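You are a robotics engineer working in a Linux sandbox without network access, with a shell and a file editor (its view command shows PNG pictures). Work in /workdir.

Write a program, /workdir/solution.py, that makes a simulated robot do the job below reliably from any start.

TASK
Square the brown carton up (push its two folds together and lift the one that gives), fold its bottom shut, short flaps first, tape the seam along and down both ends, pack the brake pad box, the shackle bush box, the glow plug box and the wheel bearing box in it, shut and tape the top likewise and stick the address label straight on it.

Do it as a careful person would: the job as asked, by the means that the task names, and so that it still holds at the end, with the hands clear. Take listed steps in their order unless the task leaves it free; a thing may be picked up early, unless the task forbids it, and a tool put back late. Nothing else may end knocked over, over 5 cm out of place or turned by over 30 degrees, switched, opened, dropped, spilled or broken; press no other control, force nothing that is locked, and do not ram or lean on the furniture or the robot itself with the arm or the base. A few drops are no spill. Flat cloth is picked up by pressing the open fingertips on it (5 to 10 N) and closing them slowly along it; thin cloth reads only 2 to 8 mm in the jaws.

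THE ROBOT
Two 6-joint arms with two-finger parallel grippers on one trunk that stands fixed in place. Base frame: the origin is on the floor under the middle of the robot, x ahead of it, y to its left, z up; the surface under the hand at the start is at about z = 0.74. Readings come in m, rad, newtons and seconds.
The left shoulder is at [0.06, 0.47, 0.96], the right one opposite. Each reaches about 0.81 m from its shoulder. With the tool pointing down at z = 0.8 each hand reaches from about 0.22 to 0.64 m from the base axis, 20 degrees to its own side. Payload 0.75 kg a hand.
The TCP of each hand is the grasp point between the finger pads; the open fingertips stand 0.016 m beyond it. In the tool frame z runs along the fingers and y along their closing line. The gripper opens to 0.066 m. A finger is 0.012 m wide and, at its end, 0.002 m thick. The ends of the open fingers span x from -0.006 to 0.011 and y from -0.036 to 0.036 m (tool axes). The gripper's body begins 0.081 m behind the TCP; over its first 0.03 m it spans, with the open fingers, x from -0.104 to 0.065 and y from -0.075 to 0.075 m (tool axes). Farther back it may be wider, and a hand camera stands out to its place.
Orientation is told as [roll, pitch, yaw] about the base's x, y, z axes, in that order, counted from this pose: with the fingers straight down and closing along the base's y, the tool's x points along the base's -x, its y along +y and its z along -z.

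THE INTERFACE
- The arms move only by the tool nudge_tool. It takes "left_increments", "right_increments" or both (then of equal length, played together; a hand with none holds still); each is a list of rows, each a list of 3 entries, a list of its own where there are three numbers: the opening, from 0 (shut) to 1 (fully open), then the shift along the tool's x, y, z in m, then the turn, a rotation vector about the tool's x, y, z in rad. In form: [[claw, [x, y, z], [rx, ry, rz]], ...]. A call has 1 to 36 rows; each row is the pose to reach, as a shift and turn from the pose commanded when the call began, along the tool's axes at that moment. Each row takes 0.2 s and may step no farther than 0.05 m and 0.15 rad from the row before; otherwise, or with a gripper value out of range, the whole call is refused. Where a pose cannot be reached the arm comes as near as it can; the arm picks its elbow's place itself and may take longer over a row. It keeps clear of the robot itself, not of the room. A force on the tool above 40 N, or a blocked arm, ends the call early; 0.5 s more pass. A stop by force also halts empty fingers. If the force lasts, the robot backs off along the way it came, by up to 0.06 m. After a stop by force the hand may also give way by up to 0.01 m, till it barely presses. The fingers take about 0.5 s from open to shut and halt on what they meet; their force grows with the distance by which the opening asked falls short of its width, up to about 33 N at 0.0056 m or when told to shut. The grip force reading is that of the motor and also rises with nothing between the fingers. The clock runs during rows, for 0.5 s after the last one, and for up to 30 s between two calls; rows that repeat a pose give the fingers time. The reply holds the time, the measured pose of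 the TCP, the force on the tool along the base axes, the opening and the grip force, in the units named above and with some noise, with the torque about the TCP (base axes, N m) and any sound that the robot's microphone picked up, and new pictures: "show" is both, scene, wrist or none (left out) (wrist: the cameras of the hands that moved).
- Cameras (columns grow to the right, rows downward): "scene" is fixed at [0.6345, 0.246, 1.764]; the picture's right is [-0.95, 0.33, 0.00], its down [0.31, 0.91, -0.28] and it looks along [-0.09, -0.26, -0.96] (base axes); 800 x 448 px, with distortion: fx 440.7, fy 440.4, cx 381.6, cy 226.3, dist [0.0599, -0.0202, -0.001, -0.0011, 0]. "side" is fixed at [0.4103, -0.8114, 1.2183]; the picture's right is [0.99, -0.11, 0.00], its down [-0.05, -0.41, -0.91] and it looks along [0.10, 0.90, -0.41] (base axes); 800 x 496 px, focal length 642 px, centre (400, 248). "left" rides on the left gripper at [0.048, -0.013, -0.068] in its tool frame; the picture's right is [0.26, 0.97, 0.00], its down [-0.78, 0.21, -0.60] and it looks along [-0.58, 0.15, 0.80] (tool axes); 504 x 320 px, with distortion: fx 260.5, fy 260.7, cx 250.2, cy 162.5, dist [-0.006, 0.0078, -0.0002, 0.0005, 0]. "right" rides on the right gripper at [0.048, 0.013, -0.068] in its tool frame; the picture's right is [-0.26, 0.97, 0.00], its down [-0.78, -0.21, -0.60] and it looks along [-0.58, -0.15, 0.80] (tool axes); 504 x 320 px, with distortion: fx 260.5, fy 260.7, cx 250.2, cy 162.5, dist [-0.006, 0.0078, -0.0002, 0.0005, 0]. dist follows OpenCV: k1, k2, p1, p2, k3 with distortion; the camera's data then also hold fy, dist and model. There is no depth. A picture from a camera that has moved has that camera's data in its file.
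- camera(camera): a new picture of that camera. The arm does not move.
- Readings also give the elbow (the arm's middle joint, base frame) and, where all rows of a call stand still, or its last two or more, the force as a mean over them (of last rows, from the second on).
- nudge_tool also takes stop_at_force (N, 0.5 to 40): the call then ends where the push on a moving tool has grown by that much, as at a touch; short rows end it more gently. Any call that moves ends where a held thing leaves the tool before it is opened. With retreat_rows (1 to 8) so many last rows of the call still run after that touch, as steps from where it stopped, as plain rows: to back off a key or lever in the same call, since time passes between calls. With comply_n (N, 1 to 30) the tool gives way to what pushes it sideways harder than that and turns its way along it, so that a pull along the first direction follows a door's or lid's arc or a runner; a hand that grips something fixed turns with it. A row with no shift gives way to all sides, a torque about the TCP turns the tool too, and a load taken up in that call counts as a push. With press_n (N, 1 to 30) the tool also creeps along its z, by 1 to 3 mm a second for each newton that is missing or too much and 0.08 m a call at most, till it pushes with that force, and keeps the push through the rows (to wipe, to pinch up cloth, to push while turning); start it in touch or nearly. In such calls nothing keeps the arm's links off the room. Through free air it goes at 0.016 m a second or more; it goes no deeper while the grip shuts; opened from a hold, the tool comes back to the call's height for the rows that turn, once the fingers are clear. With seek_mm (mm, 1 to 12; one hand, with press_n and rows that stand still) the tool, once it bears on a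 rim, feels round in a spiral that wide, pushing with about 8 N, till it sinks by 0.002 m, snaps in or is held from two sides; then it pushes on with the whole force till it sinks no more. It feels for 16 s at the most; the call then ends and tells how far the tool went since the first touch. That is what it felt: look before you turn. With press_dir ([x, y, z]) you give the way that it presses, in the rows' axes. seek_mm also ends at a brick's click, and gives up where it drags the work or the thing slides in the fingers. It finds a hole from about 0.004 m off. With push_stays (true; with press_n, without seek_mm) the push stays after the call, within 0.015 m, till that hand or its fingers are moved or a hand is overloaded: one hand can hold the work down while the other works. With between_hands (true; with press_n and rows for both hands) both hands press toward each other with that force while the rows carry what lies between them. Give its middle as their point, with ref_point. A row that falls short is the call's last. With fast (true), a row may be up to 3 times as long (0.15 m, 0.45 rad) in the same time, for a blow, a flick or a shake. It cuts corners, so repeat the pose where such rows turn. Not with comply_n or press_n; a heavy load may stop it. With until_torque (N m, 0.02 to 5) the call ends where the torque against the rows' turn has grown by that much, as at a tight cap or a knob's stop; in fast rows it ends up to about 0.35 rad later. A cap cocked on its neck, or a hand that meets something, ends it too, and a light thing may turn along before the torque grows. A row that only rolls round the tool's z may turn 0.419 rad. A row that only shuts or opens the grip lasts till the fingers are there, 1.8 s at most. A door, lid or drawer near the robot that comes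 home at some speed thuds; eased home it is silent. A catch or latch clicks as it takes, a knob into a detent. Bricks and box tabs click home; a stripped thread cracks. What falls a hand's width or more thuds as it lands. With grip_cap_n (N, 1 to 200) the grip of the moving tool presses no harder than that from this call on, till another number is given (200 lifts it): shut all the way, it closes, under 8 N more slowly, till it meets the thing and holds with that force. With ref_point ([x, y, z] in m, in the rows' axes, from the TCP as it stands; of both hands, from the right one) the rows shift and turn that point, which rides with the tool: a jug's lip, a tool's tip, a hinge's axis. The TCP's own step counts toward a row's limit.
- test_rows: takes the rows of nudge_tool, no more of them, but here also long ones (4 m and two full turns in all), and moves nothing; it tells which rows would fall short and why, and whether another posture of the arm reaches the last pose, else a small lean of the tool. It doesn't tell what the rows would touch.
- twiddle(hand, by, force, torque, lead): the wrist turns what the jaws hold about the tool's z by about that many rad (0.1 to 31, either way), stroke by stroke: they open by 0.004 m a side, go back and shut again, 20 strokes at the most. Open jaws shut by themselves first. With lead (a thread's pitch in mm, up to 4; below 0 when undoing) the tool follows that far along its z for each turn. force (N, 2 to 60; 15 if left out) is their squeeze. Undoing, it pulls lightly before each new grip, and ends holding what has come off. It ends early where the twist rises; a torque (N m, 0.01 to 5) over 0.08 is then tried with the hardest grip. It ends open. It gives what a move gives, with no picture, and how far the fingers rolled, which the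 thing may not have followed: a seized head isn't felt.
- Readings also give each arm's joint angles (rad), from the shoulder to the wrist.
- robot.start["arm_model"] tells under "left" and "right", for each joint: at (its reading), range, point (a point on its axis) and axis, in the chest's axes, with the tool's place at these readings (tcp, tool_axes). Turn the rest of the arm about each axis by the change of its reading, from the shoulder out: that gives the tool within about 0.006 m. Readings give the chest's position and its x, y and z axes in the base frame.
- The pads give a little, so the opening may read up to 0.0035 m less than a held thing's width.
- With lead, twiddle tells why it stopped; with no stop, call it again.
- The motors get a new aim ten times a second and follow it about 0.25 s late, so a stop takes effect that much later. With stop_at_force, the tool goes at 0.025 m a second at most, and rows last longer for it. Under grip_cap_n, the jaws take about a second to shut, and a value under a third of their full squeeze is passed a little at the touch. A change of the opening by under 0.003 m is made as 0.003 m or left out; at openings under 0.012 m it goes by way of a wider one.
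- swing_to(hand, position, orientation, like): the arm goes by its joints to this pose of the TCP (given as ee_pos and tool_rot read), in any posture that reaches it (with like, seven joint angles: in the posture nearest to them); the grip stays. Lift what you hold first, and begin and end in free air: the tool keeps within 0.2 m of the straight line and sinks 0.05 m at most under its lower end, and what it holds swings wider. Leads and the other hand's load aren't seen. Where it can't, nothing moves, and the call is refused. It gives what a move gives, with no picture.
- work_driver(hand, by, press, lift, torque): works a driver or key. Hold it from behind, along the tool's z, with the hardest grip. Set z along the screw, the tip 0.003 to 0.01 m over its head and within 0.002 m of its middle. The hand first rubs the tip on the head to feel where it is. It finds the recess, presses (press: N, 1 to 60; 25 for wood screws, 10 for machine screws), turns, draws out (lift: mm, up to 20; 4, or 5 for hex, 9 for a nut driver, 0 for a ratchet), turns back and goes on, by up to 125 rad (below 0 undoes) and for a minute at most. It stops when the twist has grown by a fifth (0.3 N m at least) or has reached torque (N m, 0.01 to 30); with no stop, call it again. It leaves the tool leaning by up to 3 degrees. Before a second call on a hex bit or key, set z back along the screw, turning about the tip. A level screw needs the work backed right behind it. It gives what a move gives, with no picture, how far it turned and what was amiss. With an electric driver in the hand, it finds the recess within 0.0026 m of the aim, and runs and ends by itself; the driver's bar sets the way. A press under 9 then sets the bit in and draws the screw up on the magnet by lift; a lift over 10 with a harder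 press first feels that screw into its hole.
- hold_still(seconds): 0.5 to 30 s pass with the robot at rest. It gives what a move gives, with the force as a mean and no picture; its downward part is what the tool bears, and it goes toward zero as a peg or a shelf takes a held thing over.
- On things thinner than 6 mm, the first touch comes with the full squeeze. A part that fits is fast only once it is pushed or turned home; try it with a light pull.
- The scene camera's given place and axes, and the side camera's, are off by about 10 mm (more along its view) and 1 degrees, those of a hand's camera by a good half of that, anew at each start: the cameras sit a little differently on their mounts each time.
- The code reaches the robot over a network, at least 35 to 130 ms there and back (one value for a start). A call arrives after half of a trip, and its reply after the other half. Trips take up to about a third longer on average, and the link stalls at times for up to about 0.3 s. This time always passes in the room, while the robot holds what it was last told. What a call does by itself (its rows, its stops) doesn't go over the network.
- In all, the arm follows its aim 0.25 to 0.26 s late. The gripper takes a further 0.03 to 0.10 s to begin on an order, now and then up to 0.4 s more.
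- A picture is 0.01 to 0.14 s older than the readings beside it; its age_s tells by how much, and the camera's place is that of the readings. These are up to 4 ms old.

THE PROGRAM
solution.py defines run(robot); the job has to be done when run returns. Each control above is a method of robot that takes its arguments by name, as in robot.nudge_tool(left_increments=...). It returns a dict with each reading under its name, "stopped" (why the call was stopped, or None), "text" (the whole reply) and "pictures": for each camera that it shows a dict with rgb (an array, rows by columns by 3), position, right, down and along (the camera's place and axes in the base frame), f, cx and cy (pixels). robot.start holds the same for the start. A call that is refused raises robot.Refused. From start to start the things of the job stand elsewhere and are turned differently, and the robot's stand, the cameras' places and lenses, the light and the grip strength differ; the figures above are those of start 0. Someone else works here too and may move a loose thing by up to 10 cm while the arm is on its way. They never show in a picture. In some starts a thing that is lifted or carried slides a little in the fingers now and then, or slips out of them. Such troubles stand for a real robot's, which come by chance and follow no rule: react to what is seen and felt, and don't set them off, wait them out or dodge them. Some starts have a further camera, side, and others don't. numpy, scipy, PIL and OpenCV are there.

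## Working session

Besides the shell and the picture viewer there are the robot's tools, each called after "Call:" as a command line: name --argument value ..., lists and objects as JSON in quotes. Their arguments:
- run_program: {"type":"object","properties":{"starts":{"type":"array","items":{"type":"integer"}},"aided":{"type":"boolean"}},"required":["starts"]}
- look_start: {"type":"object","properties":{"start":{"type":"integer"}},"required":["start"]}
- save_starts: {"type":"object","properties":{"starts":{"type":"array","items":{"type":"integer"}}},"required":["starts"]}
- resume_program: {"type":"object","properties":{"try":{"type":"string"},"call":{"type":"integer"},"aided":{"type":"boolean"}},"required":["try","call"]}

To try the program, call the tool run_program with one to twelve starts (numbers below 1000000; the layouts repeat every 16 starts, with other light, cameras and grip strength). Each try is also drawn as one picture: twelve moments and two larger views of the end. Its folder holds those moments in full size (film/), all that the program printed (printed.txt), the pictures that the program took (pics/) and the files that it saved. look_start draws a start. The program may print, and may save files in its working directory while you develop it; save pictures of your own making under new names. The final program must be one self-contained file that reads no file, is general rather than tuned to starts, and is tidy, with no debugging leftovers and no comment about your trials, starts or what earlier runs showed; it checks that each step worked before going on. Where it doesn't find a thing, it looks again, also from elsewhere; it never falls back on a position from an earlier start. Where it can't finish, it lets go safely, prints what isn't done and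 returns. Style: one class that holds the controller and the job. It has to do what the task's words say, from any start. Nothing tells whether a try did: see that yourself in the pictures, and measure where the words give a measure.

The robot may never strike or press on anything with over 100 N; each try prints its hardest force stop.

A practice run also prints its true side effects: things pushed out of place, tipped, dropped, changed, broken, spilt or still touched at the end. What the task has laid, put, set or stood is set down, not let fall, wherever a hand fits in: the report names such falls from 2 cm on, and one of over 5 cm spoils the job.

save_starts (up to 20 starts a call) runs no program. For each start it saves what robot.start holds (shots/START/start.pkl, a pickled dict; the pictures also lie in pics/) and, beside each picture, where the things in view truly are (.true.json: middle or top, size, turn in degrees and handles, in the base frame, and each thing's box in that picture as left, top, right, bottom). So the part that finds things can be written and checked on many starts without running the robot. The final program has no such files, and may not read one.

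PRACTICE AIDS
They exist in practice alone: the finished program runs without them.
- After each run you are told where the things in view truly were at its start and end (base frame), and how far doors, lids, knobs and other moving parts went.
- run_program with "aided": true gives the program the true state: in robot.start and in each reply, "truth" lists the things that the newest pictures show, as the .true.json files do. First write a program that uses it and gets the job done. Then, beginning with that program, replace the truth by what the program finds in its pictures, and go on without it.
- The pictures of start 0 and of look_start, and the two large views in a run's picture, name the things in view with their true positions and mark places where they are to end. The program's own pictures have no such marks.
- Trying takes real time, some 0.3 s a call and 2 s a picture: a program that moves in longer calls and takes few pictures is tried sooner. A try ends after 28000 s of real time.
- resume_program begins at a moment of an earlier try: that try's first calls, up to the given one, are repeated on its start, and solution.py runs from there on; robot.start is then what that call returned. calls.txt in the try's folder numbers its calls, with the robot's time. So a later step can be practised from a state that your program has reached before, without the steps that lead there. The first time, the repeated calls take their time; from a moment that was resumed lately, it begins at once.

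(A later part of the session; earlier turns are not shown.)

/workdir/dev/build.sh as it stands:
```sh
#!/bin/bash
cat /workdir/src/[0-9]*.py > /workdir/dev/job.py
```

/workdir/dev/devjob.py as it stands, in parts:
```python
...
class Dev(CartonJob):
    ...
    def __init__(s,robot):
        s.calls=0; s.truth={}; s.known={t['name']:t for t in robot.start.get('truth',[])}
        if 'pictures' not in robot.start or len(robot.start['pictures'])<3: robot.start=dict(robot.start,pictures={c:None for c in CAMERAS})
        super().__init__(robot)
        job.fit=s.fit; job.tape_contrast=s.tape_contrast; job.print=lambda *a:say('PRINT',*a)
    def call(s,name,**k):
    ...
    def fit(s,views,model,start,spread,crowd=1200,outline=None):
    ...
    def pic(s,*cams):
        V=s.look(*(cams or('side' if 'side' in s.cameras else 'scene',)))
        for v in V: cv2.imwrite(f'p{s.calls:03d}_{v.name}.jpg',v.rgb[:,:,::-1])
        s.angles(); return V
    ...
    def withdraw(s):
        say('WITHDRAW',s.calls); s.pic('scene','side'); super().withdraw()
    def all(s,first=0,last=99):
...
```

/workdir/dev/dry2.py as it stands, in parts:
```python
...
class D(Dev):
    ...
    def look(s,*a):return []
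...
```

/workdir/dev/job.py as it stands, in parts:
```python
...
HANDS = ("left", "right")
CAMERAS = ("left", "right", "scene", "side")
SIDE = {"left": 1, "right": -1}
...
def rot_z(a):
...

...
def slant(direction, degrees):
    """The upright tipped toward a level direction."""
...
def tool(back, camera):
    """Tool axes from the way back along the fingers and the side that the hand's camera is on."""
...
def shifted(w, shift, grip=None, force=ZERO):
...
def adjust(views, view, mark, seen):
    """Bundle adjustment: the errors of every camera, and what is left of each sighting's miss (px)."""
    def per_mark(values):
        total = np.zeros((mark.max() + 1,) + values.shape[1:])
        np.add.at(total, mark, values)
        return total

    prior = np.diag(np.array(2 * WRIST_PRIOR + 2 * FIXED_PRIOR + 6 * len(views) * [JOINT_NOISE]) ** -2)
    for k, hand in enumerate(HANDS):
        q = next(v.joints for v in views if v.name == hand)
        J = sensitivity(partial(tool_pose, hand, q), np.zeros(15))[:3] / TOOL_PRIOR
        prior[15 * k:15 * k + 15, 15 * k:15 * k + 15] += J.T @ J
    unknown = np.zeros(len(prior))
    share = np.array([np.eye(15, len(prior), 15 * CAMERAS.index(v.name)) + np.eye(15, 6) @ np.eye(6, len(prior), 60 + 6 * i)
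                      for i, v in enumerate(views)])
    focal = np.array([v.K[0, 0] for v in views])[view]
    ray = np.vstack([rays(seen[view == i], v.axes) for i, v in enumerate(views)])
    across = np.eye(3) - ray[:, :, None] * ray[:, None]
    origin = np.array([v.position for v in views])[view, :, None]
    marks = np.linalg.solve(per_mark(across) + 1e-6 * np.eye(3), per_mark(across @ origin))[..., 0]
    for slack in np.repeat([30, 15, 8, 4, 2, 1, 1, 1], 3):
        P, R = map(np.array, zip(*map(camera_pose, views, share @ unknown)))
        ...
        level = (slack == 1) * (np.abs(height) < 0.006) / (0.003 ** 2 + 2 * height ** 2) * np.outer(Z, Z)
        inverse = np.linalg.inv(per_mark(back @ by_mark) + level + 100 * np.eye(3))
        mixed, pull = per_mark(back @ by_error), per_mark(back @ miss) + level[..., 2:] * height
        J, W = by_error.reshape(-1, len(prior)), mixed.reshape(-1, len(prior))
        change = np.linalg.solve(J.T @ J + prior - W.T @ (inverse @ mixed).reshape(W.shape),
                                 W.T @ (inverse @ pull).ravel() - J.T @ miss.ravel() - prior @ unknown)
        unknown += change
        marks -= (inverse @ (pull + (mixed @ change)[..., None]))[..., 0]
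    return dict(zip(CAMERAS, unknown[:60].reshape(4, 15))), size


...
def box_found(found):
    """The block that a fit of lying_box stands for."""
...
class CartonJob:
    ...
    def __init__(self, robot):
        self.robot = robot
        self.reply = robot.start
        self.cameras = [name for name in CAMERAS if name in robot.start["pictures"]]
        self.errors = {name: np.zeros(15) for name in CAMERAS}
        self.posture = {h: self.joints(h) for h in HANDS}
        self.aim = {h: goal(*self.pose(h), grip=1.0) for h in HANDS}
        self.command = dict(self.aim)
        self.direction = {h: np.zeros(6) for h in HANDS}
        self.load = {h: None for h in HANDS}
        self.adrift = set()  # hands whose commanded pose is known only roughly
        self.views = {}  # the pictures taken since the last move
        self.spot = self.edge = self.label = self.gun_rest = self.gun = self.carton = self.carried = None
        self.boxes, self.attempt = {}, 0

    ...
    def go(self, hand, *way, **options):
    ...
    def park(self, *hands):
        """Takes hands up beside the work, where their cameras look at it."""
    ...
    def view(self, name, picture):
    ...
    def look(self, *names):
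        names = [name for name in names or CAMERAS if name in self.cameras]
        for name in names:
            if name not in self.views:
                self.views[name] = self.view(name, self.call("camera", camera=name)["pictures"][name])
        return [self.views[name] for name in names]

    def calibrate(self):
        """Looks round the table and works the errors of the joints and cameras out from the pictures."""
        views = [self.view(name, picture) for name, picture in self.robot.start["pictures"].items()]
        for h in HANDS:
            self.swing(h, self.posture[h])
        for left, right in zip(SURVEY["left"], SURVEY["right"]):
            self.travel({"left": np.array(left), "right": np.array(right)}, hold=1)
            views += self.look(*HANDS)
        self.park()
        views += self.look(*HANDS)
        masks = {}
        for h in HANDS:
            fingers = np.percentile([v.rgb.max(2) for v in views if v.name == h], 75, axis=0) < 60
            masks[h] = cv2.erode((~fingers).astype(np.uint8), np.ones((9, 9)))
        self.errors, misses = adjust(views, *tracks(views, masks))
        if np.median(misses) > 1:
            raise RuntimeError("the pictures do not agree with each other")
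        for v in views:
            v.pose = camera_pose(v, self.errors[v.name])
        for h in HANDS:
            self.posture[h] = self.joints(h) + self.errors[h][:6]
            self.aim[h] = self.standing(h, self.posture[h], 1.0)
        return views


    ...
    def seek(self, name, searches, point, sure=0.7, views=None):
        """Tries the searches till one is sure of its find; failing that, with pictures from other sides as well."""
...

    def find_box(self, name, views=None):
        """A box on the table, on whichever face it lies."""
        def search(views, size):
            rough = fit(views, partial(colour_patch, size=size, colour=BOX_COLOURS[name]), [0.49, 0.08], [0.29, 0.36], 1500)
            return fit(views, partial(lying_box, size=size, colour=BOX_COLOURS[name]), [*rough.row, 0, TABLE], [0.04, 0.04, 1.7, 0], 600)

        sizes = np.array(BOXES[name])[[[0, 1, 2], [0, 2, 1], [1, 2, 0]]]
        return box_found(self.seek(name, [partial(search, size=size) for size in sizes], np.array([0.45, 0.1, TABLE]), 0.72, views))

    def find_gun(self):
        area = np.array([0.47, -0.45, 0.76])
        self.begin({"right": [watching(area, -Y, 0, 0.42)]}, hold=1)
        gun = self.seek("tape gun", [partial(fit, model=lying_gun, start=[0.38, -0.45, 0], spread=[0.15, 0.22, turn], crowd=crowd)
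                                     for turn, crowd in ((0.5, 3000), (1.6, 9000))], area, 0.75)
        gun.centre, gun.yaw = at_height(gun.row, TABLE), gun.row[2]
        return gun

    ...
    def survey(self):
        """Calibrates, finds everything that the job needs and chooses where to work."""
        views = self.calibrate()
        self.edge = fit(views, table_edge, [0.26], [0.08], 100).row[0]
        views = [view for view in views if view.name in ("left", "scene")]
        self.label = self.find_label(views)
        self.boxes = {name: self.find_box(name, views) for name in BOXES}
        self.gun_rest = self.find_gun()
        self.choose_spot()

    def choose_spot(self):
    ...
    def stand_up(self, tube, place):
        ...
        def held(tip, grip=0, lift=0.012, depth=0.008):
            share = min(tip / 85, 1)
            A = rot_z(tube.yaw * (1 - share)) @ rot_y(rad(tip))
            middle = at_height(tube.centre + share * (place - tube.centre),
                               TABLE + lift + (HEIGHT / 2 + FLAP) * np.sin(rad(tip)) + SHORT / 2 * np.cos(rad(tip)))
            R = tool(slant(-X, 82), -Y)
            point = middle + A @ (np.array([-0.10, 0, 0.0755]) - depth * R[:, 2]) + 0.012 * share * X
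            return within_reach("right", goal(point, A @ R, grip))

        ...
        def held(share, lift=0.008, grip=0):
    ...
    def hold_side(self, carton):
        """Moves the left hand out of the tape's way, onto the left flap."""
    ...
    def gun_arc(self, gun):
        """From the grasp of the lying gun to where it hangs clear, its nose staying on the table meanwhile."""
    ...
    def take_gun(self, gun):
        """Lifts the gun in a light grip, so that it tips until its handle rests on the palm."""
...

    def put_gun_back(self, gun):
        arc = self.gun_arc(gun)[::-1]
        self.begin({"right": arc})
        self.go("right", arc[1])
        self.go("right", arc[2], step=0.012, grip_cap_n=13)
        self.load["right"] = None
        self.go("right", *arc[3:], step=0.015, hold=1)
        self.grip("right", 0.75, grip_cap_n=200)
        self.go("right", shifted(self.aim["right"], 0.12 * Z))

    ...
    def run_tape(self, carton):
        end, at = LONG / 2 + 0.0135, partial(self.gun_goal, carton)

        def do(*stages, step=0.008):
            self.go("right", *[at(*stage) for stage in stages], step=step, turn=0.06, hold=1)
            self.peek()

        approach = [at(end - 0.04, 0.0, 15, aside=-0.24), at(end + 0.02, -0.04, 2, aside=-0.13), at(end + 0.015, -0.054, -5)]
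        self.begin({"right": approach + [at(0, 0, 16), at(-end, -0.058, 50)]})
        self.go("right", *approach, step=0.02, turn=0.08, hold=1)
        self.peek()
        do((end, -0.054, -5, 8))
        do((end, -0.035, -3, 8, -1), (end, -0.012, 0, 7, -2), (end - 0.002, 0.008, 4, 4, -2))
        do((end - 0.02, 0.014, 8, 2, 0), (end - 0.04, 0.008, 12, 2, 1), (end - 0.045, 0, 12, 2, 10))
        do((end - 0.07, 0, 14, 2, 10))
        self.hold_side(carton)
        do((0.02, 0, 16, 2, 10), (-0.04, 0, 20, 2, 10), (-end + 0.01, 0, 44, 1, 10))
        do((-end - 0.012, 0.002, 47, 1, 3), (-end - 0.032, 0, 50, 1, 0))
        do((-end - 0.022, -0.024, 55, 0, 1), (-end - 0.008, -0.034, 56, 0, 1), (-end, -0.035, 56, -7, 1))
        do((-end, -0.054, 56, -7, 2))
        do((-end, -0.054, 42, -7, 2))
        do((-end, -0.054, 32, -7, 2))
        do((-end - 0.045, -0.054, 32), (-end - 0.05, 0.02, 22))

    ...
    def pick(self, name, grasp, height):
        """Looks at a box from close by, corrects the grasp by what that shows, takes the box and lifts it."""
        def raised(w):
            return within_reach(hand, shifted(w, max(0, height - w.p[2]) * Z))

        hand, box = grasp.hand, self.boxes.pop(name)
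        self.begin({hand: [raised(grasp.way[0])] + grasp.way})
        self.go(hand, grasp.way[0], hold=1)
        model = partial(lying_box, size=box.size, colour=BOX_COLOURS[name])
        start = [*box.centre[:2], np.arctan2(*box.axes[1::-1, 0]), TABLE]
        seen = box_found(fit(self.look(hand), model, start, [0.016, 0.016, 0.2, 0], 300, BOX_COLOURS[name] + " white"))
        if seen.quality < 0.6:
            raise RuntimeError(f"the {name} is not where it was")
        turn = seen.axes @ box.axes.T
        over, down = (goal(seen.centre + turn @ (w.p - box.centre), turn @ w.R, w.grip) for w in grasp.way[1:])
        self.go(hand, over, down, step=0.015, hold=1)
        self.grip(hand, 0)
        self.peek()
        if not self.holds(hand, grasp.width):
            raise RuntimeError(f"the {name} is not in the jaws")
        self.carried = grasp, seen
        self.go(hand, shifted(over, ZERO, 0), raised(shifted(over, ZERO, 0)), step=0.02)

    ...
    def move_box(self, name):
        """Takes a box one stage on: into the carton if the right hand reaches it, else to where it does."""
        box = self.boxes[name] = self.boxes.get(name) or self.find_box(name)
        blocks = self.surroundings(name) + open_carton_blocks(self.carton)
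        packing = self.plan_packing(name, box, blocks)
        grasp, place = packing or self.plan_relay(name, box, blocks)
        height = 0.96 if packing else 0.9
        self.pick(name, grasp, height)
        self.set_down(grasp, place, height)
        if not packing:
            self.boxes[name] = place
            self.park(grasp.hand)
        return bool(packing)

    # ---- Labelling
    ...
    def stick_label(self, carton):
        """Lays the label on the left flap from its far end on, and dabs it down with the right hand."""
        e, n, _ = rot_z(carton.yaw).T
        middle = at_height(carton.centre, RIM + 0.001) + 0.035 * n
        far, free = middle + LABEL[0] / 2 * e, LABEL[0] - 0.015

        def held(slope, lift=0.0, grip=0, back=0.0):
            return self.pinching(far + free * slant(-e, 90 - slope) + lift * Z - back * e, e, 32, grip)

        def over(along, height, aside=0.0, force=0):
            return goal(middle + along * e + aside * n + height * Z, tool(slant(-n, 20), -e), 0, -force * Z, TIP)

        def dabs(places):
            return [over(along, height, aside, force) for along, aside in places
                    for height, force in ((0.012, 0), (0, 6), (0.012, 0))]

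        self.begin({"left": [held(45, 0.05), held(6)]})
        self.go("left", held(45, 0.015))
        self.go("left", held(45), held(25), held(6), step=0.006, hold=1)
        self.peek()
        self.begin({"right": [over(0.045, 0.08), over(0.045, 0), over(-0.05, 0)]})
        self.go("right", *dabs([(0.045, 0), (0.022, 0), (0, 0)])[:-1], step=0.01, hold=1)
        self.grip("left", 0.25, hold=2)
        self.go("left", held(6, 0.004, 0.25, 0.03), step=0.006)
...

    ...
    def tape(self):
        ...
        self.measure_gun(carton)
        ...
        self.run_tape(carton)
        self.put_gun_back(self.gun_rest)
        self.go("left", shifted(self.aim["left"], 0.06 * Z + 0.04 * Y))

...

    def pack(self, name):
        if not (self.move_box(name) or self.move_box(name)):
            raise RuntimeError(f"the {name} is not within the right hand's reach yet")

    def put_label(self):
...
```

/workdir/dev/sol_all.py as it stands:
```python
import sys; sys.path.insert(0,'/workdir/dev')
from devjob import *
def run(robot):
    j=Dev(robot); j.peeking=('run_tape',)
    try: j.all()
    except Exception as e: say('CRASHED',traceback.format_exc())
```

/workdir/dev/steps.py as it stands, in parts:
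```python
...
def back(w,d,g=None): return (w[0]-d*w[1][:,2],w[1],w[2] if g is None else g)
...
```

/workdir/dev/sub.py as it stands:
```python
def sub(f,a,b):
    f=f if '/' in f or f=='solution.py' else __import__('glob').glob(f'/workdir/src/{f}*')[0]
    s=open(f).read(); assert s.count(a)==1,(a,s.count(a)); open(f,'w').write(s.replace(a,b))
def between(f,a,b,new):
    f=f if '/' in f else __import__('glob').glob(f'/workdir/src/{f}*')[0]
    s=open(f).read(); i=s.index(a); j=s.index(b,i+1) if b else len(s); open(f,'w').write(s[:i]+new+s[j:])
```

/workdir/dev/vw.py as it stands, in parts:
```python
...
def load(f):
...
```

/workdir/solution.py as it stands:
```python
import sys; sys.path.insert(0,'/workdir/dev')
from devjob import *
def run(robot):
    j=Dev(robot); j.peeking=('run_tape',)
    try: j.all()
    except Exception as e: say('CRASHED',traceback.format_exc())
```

View /workdir/v/m.png

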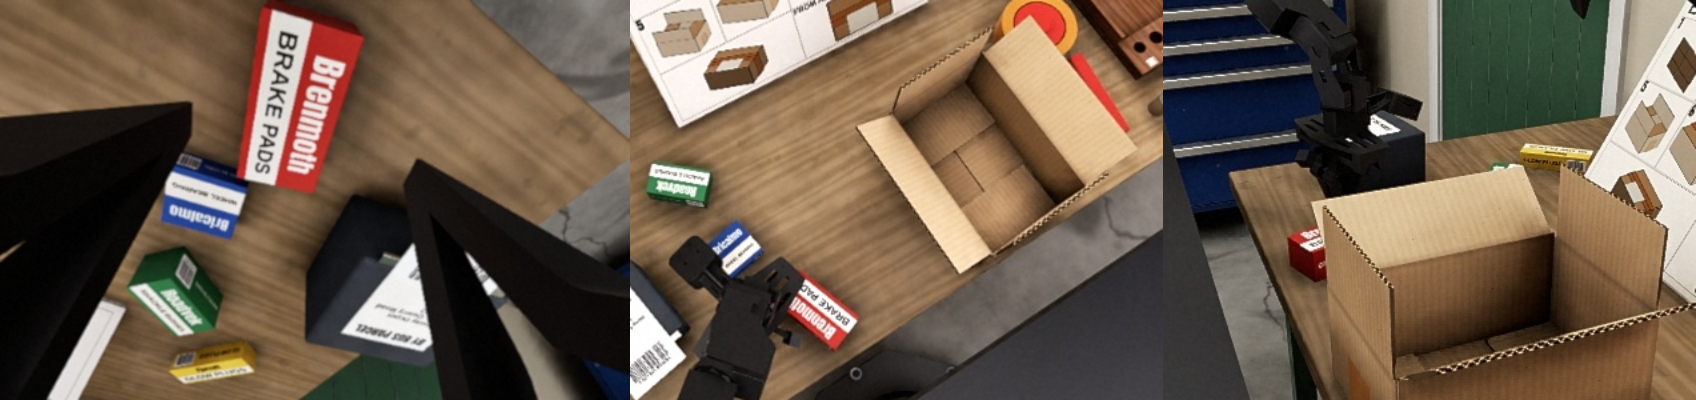

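```bash
cd /workdir; for t in 64 65 66; do echo == $t; python3 - $t <<'E'
import sys; sys.path.insert(0,'dev')
import pickle,glob,numpy as np
from vw import *
last=None
for f in sorted(glob.glob(f'runs/126_start{sys.argv[1]}/rec*')):
    r=pickle.load(open(f,'rb')); t=r['truth'].get('red tape gun')
    if t and abs(t['centre'][2]-0.769)<0.002 and t['tilt']<3:
        cur=(t['handles'][0][:2],t['centre'][:2],t['yaw'])
        if cur!=last: print(f[-26:],cur); last=cur
E
done; grep "put_gun_back\|take_gun" runs/126_start66/log.txt | head -14 | cut -c1-130
```

```text
== 64
_start64/rec038_survey.pkl ([0.416, -0.402], [0.509, -0.381], 2.0)
art64/rec239_lying_gun.pkl ([0.432, -0.403], [0.526, -0.387], -1.0)
rec330_standing_carton.pkl ([0.437, -0.405], [0.532, -0.395], -4.0)
rec623_standing_carton.pkl ([0.449, -0.409], [0.544, -0.401], -6.0)
== 65
_start65/rec038_survey.pkl ([0.366, -0.502], [0.459, -0.481], 2.0)
rec225_standing_carton.pkl ([0.372, -0.501], [0.464, -0.479], 3.0)
rec304_standing_carton.pkl ([0.379, -0.502], [0.471, -0.478], 4.0)
rec382_standing_carton.pkl ([0.385, -0.501], [0.477, -0.475], 5.0)
== 66
_start66/rec038_survey.pkl ([0.366, -0.451], [0.459, -0.431], 2.0)
66/rec077_lying_carton.pkl ([0.367, -0.455], [0.46, -0.436], 1.0)
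rec259_standing_carton.pkl ([0.369, -0.447], [0.464, -0.44], -6.0)
rec573_standing_carton.pkl ([0.371, -0.445], [0.466, -0.44], -8.0)
198 t371 take_gun r:[0.412,-0.452,0.848] e[0,0,-1] F[5,1,-1] o0.050
201 t374 take_gun r:[0.41,-0.452,0.766] e[-2,0,-3] F[1,-1,2] o0.050
202 t377 take_gun r:[0.409,-0.451,0.765] e[-3,0,-4] F[-1,0,2] o0.022
203 t380 take_gun r:[0.524,-0.453,0.962] e[0,-1,-4] F[-1,1,-8] o0.022
204 t382 take_gun r:[0.524,-0.453,0.963] e[0,-1,-3] F[2,0,-8] o0.022
205 t384 take_gun r:[0.425,-0.44,1.093] e[0,-1,-3] F[0,0,-8] o0.022
247 t476 put_gun_back r:[0.425,-0.438,1.096] e[-1,0,-1] F[-6,-1,-8] o0.023
248 t478 put_gun_back r:[0.523,-0.451,0.965] e[-1,0,-2] F[-8,1,-5] o0.023
249 t480 put_gun_back r:[0.525,-0.453,0.926] e[1,-1,0] F[1,2,-1] o0.023
250 t484 put_gun_back r:[0.41,-0.452,0.767] e[-3,-1,-2] F[1,0,0] o0.023
251 t486 put_gun_back r:[0.409,-0.453,0.767] e[-3,-1,-2] F[1,0,1] o0.050
252 t487 put_gun_back r:[0.411,-0.451,0.889] e[-1,0,0] F[-1,0,-2] o0.050
513 t943 take_gun r:[0.414,-0.449,0.848] e[0,-1,-1] F[6,0,-2] o0.050
516 t946 take_gun r:[0.414,-0.448,0.767] e[-1,0,-2] F[1,1,2] o0.050
```

```bash
cd /workdir; cp -r src dev/src_126; python3 - <<'E'
import sys; sys.path.insert(0,'dev')
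from sub import *
sub('00','CAMERAS = ("left", "right", "scene", "side")','CAMERAS = ("left", "right", "scene")')
sub('20','2 * WRIST_PRIOR + 2 * FIXED_PRIOR + 6','2 * WRIST_PRIOR + FIXED_PRIOR + 6')
sub('20','len(prior), 60 + 6 * i)','len(prior), 45 + 6 * i)')
sub('20','unknown[:60].reshape(4, 15)','unknown[:45].reshape(3, 15)')
sub('40','''        self.cameras = [name for name in CAMERAS if name in robot.start["pictures"]]
''','')
sub('40','''        names = [name for name in names or CAMERAS if name in self.cameras]
        for name in names:
''','''        for name in names or CAMERAS:
''')
sub('40','return [self.views[name] for name in names]','return [self.views[name] for name in names or CAMERAS]')
sub('40','views = [self.view(name, picture) for name, picture in self.robot.start["pictures"].items()]','views = [self.view(name, self.robot.start["pictures"][name]) for name in CAMERAS]')
sub('60','R = tool(slant(-X, 82), -Y)','R = rot_z(rad(8) - tube.yaw) @ tool(slant(-X, 82), -Y)  # the wrist keeps away from the trunk')
between('64','        do((end, -0.054, -5, 8))',None,'''        # The soft shoulder lets the roller stray sideways under load, so the stages aim off by as much.
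        do((end, -0.054, -5, 8, 0, -0.008))
        do((end, -0.035, -3, 8, -1, -0.009), (end, -0.012, 0, 7, -2, -0.011), (end - 0.002, 0.008, 4, 4, -2, -0.014))
        do((end - 0.02, 0.012, 8, 2, 0, -0.011), (end - 0.04, 0.008, 12, 2, 1, -0.008), (end - 0.045, 0, 12, 2, 10, -0.006))
        do((end - 0.07, 0, 14, 2, 10, -0.003))
        self.hold_side(carton)
        do((0.02, 0, 16, 2, 10), (-0.04, 0, 20, 2, 10, 0.003), (-end + 0.01, 0, 44, 1, 10, 0.007))
        do((-end - 0.012, 0.002, 47, 1, 3, 0.003), (-end - 0.032, 0, 50, 1, 0))
        do((-end - 0.022, -0.024, 55, 0, 1), (-end - 0.008, -0.034, 56, 0, 1), (-end, -0.035, 56, -7, 1, 0.002))
        do((-end, -0.054, 56, -7, 2, 0.004))
        do((-end, -0.054, 42, -7, 2, 0.004))
        do((-end, -0.054, 32, -7, 2, 0.004))
        do((-end - 0.045, -0.054, 32), (-end - 0.05, 0.02, 22))
''')
sub('64','''    def put_gun_back(self, gun):
        arc = self.gun_arc(gun)[::-1]
''','''    def put_gun_back(self):
        """Lays the gun down a little short of its place, since it slides forward as it tips back."""
        arc = [shifted(w, -0.007 * rot_z(self.gun_rest.yaw) @ X) for w in self.gun_arc(self.gun_rest)[::-1]]
''')
sub('90','''        self.gun_rest = self.find_gun()
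        self.take_gun(self.gun_rest)
''','''        gun = self.find_gun()
        if np.linalg.norm(gun.centre - self.gun_rest.centre) > 0.03:
            self.gun_rest = gun
        self.take_gun(gun)
''')
sub('90','''        self.put_gun_back(self.gun_rest)
        self.go("left"''','''        self.put_gun_back()
        self.go("left"''')
sub('90','''                self.put_gun_back(self.gun_rest)
''','''                self.put_gun_back()
''')
between('50','    def find_box(self','    def find_gun','''    def find_box(self, name, views=None):
        """A box on the table, first near where it last was; it lies flat unless another face fits clearly better."""
        def search(views, middle, spread):
            rough, finds = fit(views, partial(colour_patch, size=sizes[0], colour=colour), middle[:2], spread, 1500), []
            while len(finds) < 3 and not any(found.quality > 0.75 for found in finds):
                model = partial(lying_box, size=sizes[len(finds)], colour=colour)
                finds.append(fit(views, model, [*rough.row, 0, TABLE], [0.04, 0.04, 1.7, 0], 600))
            return max(finds, key=lambda found: found.quality + 0.08 * (found is finds[0]))

        sizes, colour = np.array(BOXES[name])[[[0, 1, 2], [0, 2, 1], [1, 2, 0]]], BOX_COLOURS[name]
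        areas = [(self.boxes[name].centre, [0.13, 0.13])] * (name in self.boxes) + [(np.array([0.49, 0.08, TABLE]), [0.29, 0.36])]
        searches = [partial(search, middle=middle, spread=spread) for middle, spread in areas]
        return box_found(self.seek(name, searches, areas[0][0], 0.72, views))

'''.replace('[(self.boxes[name].centre, [0.13, 0.13])] * (name in self.boxes) + [(np.array([0.49, 0.08, TABLE]), [0.29, 0.36])]','[(np.array([0.49, 0.08, TABLE]), [0.29, 0.36])]\n        if name in self.boxes:\n            areas.insert(0, (self.boxes[name].centre, [0.13, 0.13]))'))
sub('70','hand, box = grasp.hand, self.boxes.pop(name)','hand, box = grasp.hand, self.boxes[name]')
sub('70','''        box = self.boxes[name] = self.boxes.get(name) or self.find_box(name)
        blocks =''','''        box = self.boxes[name]
        blocks =''')
sub('70','''        if not packing:
            self.boxes[name] = place
            self.park(grasp.hand)
''','''        self.boxes[name] = place
        if not packing:
            self.park(grasp.hand)
''')
sub('90','''    def pack(self, name):
''','''    def pack(self, name):
        if self.attempt:
            self.boxes[name] = self.find_box(name)
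''')
E
grep -n "surroundings\|self.boxes" src/*.py
```

```text
src/40_control.py:17:        self.boxes, self.attempt = {}, 0
src/50_find.py:68:        if name in self.boxes:
src/50_find.py:69:            areas.insert(0, (self.boxes[name].centre, [0.13, 0.13]))
src/50_find.py:123:        self.boxes = {name: self.find_box(name, views) for name in BOXES}
src/50_find.py:132:    def surroundings(self, but=None):
src/50_find.py:137:        return [box for name, box in self.boxes.items() if name != but] + gun_blocks(self.gun_rest) + [feeder, platform]
src/50_find.py:140:        """The first place where `points(place)` keep well clear of the surroundings, else the best one."""
src/50_find.py:141:        blocks = self.surroundings()
src/60_square.py:15:        blocks = self.surroundings()
src/60_square.py:36:            w, blocks = at_fold(hand, flat, offset, 0.011), self.surroundings()
src/70_pack.py:71:        hand, box = grasp.hand, self.boxes[name]
src/70_pack.py:103:        box = self.boxes[name]
src/70_pack.py:104:        blocks = self.surroundings(name) + open_carton_blocks(self.carton)
src/70_pack.py:110:        self.boxes[name] = place
src/80_label.py:18:            if hand_clearance(way + [lower_tip(0.014, 0.008, 0)], self.surroundings()[-1:]) > 0.012:
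src/90_job.py:56:            self.boxes[name] = self.find_box(name)
```

```bash
cd /workdir; grep "is_packed" runs/126_start6[46]/log.txt | cut -c18-150; python3 - <<'E'
import cv2,glob,numpy as np
f=sorted(glob.glob('runs/126_start66/p*scene.jpg'))[-1]; cv2.imwrite('v/m.png',cv2.resize(cv2.imread(f)[60:448,100:700],None,fx=1.5,fy=1.5))
E
```

```text
log.txt:   ~ is_packed brake 4 [ 0.366 -0.24 ] 93 q0.63 err -2 1 2.7 z0.765 t6 c0.40
log.txt:   ~ is_packed shack 4 [ 0.366 -0.241] 92 q0.68 err 15 -257 3.4 z0.76 t0 c0.00
log.txt:   ~ is_packed shack 4 [ 0.416 -0.239] 87 q0.79 err -5 1 -2.8 z0.766 t7 c0.37
log.txt:   ~ is_packed glow  4 [ 0.39  -0.246] 90 q0.78 err -3 -3 -0.1 z0.796 t3 c0.51
log.txt:   ~ is_packed wheel 4 [ 0.391 -0.245] 90 q0.91 err -2 -1 0.1 z0.819 t4 c0.45
log.txt:   ~ is_packed brake 4 [ 0.308 -0.2  ] 166 q0.48 err -23 -248 -33.0 z0.759 t0 c0.00
log.txt:   ~ is_packed brake 4 [ 0.31  -0.197] 162 q0.49 err -21 -245 -36.7 z0.759 t0 c0.00
log.txt:   ~ is_packed brake 4 [ 0.359 -0.241] 91 q0.68 err 3 -1 1.5 z0.765 t6 c0.46
log.txt:   ~ is_packed shack 4 [ 0.409 -0.236] 92 q0.84 err -2 6 1.0 z0.766 t7 c0.38
log.txt:   ~ is_packed glow  4 [ 0.382 -0.238] 90 q0.84 err -1 2 -0.1 z0.797 t4 c0.53
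log.txt:   ~ is_packed wheel 4 [ 0.385 -0.237] 90 q0.91 err 3 1 -1.1 z0.819 t4 c0.48
```

View /workdir/v/m.png

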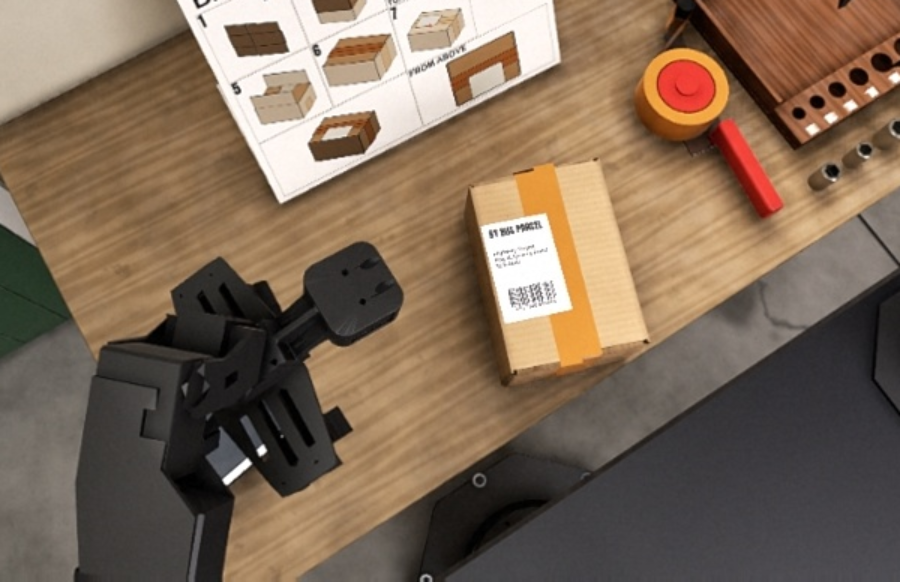

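```bash
cd /workdir; ls runs/126_start66/film | tail -4; ls runs/126_start66/pics | tail -30 | tr '\n' ' '; python3 - <<'E'
import cv2,glob,numpy as np
P=sorted(glob.glob('runs/126_start66/pics/*left.png'))[-3:]
cv2.imwrite('v/m.png',np.hstack([cv2.imread(f) for f in P]))
E
```

```text
08_939s.png
09_1053s.png
10_1081s.png
11_1147s.png
614_scene.json 614_scene.png 616_left.json 616_left.png 617_right.json 617_right.png 618_scene.json 618_scene.png 619_side.json 619_side.png 621_left.json 621_left.png 622_right.json 622_right.png 623_scene.json 623_scene.png 624_side.json 624_side.png 626_left.json 626_left.png 627_scene.json 627_scene.png 645_left.json 645_left.png 646_right.json 646_right.png 647_scene.json 647_scene.png 648_side.json 648_side.png 
```

View /workdir/v/m.png

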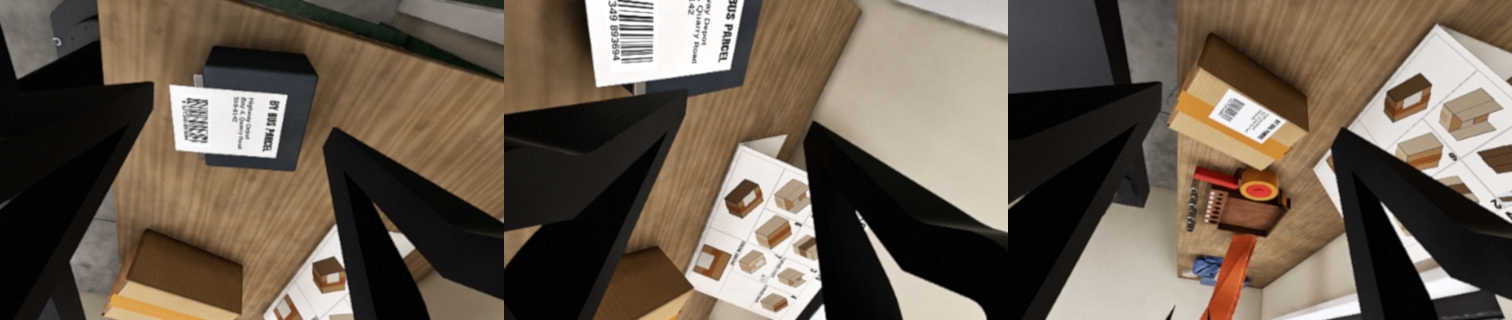

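```bash
cd /workdir; python3 - <<'E'
import sys; sys.path.insert(0,'dev')
from sub import *
sub('80','''        self.go("left", held(45, 0.015))
''','''        if fit(self.look("scene"), lying_label, self.label.row, [0.11, 0.11, 0.5]).quality > 0.75:
            raise RuntimeError("the label is still on its feeder")
        self.go("left", held(45, 0.015))
''')
sub('dev/devjob.py','''        if 'pictures' not in robot.start or len(robot.start['pictures'])<3: robot.start=dict(robot.start,pictures={c:None for c in CAMERAS})
        super().__init__(robot)
''','''        super().__init__(robot); s.side='side' in robot.start.get('pictures',{})
''')
sub('dev/devjob.py','''        V=s.look(*(cams or('side' if 'side' in s.cameras else 'scene',)))
''','''        s.errors.setdefault('side',np.zeros(15)); V=s.look(*([c for c in cams or ['side'] if c!='side' or s.side] or ['scene']))
''')
sub('dev/devjob.py',"s.pic('scene','side'); super().withdraw()","s.pic('scene'); super().withdraw()")
E
bash dev/build.sh; sed -i "s/j.peeking=('run_tape',)/j.peeking=()/" solution.py; cp solution.py dev/sol_all.py; grep -n "cameras\|put_gun_back\|boxes" dev/dry2.py | head; time python3 dev/dry2.py 2>&1 | tail -20
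```

```text
17:            P=p+hand_points(0.066*s.g[h])@R.T; B=dict(j.boxes); S=j.surroundings(); B.update(feeder=S[-2],plat=S[-1]); B.pop(j.cur,None)
36:        s.boxes={n:block(K[n]['centre'],rot_z(rad(K[n]['yaw'])),K[n]['size']) for n in BOXES}; s.choose_spot()
Traceback (most recent call last):
  File "/workdir/dev/dry2.py", line 55, in <module>
    try: act(); j.park()
         ~~~^^
  File "/workdir/dev/job.py", line 1631, in put_label
    self.stick_label(carton)
    ~~~~~~~~~~~~~~~~^^^^^^^^
  File "/workdir/dev/job.py", line 1554, in stick_label
    if fit(self.look("scene"), lying_label, self.label.row, [0.11, 0.11, 0.5]).quality > 0.75:
                                            ^^^^^^^^^^^^^^
AttributeError: 'types.SimpleNamespace' object has no attribute 'row'
real	0m9.488s
user	0m9.519s
sys	0m0.066s
```

```bash
cd /workdir; sed -n 20,62p dev/dry2.py | cut -c1-260
```

```text
            for n,b in B.items():
                c=clearance(P,[b]); k=key+' '+(n[:3] if n[:3]=='gun' else n[:6])
                if c<0.006: s.bad[k]=min(s.bad.get(k,9),round(c*1000))
def ffit(views,model,start,spread,crowd=0,outline=None): return NS(model=model,row=np.array(start,float),quality=1,shares={})
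class D(Dev):
    cur=None
    def peek(s):pass
    def pushing_place(s,f):
        t=time.time(); r=super().pushing_place(f); s.log.append(f'[{(r.centre-f.centre)[:2]} yaw {np.degrees(f.yaw):.0f}>{np.degrees(r.yaw):.0f} {r.push:.0f}N]'); return r
    def pose(s,h): return (s.aim[h].p,s.aim[h].R) if hasattr(s,'aim') else super().pose(h)
    def look(s,*a):return []
    def confirm(s,*a):pass
    def holds(s,*a):return True
    def calibrate(s): s.park(); return []
    def survey(s):
        s.park(); K=s.known; s.gun_rest=s.find_gun(); s.edge=round((s.gun_rest.centre[0]-0.11-0.006)/0.05)*0.05+0.006; s.label=s.find_label()
        s.boxes={n:block(K[n]['centre'],rot_z(rad(K[n]['yaw'])),K[n]['size']) for n in BOXES}; s.choose_spot()
    def find_label(s): t=s.known['address label']; return NS(centre=np.array(t['centre']),yaw=rad(t['yaw']+90))
    def find_gun(s):
        s.begin({"right": [watching([0.47,-0.45,0.76], -Y, 0, 0.42)]}); t=s.known['red tape gun']; return NS(centre=np.array(t['handles'][0]),yaw=rad(t['yaw']))
    def find_lying(s):
        if s.i>1: return NS(centre=np.array([0.455,-0.2,TABLE]),yaw=-0.1,shear=rad(90))
        LF,u=flat(s.known); return NS(centre=at_height(LF-0.185*u,TABLE),yaw=np.arctan2(-u[0],u[1]),shear=rad(2))
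    def find_carton(s,rim,place,yaw):
        s.carton=NS(centre=place,yaw=yaw,rim=rim,long_flaps=np.array([-50*(rim==RIM)]*2)); return s.carton
    def move_box(s,n):
        s.cur=n; r=super().move_box(n); s.cur=None; return r
    def is_taped(s): s.look_round(at_height(s.spot,s.carton.rim),25)
    def is_upright(s): s.find_carton(RIM,s.spot,0)
    def is_packed(s,n): pass
    def is_labelled(s): pass
for L in map(int,sys.argv[1:] or range(16)):
    f=Fk(); f.bad={}; j=f.j=D(f); job.fit=ffit; j.known=truth(L); j.log=[]; j.quiet=True
    j.known['red tape gun']=dict(handles=[[ROLL[L][0]-0.125,ROLL[L][1]-0.03,0.769]],yaw=2,centre=ZERO,size=ZERO)
    for j.i,(n,act,done) in enumerate(j.steps()):
        try: act(); j.park()
        except RuntimeError as e: print('  FAIL',n,e,[f.name for f in traceback.extract_tb(e.__traceback__)][1:5]); j.load['right']=None; j.park()
        try: done()
        except AttributeError: pass
    print(L,'spot',j.spot[:2],'t%.0f'%f.t,*j.log,{k:v for k,v in f.bad.items() if not('plat' in k and v>=0)},flush=True)
```

```bash
cd /workdir; sed -i "s/return NS(centre=np.array(t\['centre'\]),yaw=rad(t\['yaw'\]+90))/return NS(centre=np.array(t['centre']),yaw=rad(t['yaw']+90),row=ZERO)/; s/row=np.array(start,float),quality=1,shares/row=np.array(start,float),quality=0.7,shares/; s/    for j.i,(n,act,done) in enumerate(j.steps()):/    j.attempt=0\n    for j.i,(n,act,done) in enumerate(j.steps()):/" dev/dry2.py; time python3 dev/dry2.py 2>&1 | tail -20 | cut -c1-260
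```

```text
0 spot [ 0.395 -0.129] t869 [[-0.02  0.  ] yaw -3>0 22N] {'open_flat:l feeder': 5, ':r plat': -1}
1 spot [ 0.385 -0.135] t896 [[-0.04 -0.03] yaw 29>16 22N] {':r plat': -1}
2 spot [ 0.385 -0.135] t910 [[-0.011  0.   ] yaw 15>4 22N] {'open_flat:r gun': 2, 'open_flat.seat:r gun': -3, ':r plat': -1}
3 spot [ 0.385 -0.135] t862 [[-0.004  0.   ] yaw 11>4 22N] {':r plat': -1}
4 spot [ 0.385 -0.155] t887 [[-0.013  0.   ] yaw 8>4 22N] {':r plat': -1, 'flip:l feeder': 5, 'run_tape.hold_side:l feeder': 6}
5 spot [ 0.385 -0.135] t922 [[-0.004  0.   ] yaw 16>4 22N] {':r plat': -1}
6 spot [ 0.385 -0.135] t893 [[-0.009 -0.01 ] yaw 11>12 22N] {':r plat': -1}
7 spot [ 0.395 -0.129] t868 [[-0.064 -0.04 ] yaw -11>0 22N] {'open_flat.seat:l wheel ': 5, ':r plat': -1, 'move_box.pick:l feeder': -3}
8 spot [ 0.385 -0.135] t886 [[ 0.004 -0.01 ] yaw 19>4 22N] {':r plat': -1}
9 spot [ 0.385 -0.135] t919 [[-0.005 -0.03 ] yaw -2>0 22N] {'open_flat.seat:l brake ': 4, ':r plat': -1}
10 spot [ 0.385 -0.135] t868 [[-0.054 -0.01 ] yaw 22>0 22N] {':r plat': -1}
11 spot [ 0.385 -0.155] t835 [[-0.017  0.   ] yaw -31>-4 22N] {':r plat': -1, 'move_box.set_down:r glow p': 6}
12 spot [ 0.385 -0.135] t863 [[-0.041  0.   ] yaw 0>0 22N] {':r plat': -1}
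13 spot [ 0.385 -0.135] t904 [[-0.012 -0.01 ] yaw 9>8 22N] {':r plat': -1}
14 spot [ 0.385 -0.135] t924 [[-0.061 -0.02 ] yaw 4>0 22N] {':r plat': -1}
15 spot [ 0.385 -0.145] t840 [[-0.011  0.   ] yaw 0>0 22N] {'open_flat.seat:l wheel ': 5, ':r plat': -1, 'move_box.set_down:r glow p': 5}
real	2m38.203s
user	2m37.877s
sys	0m0.315s
```

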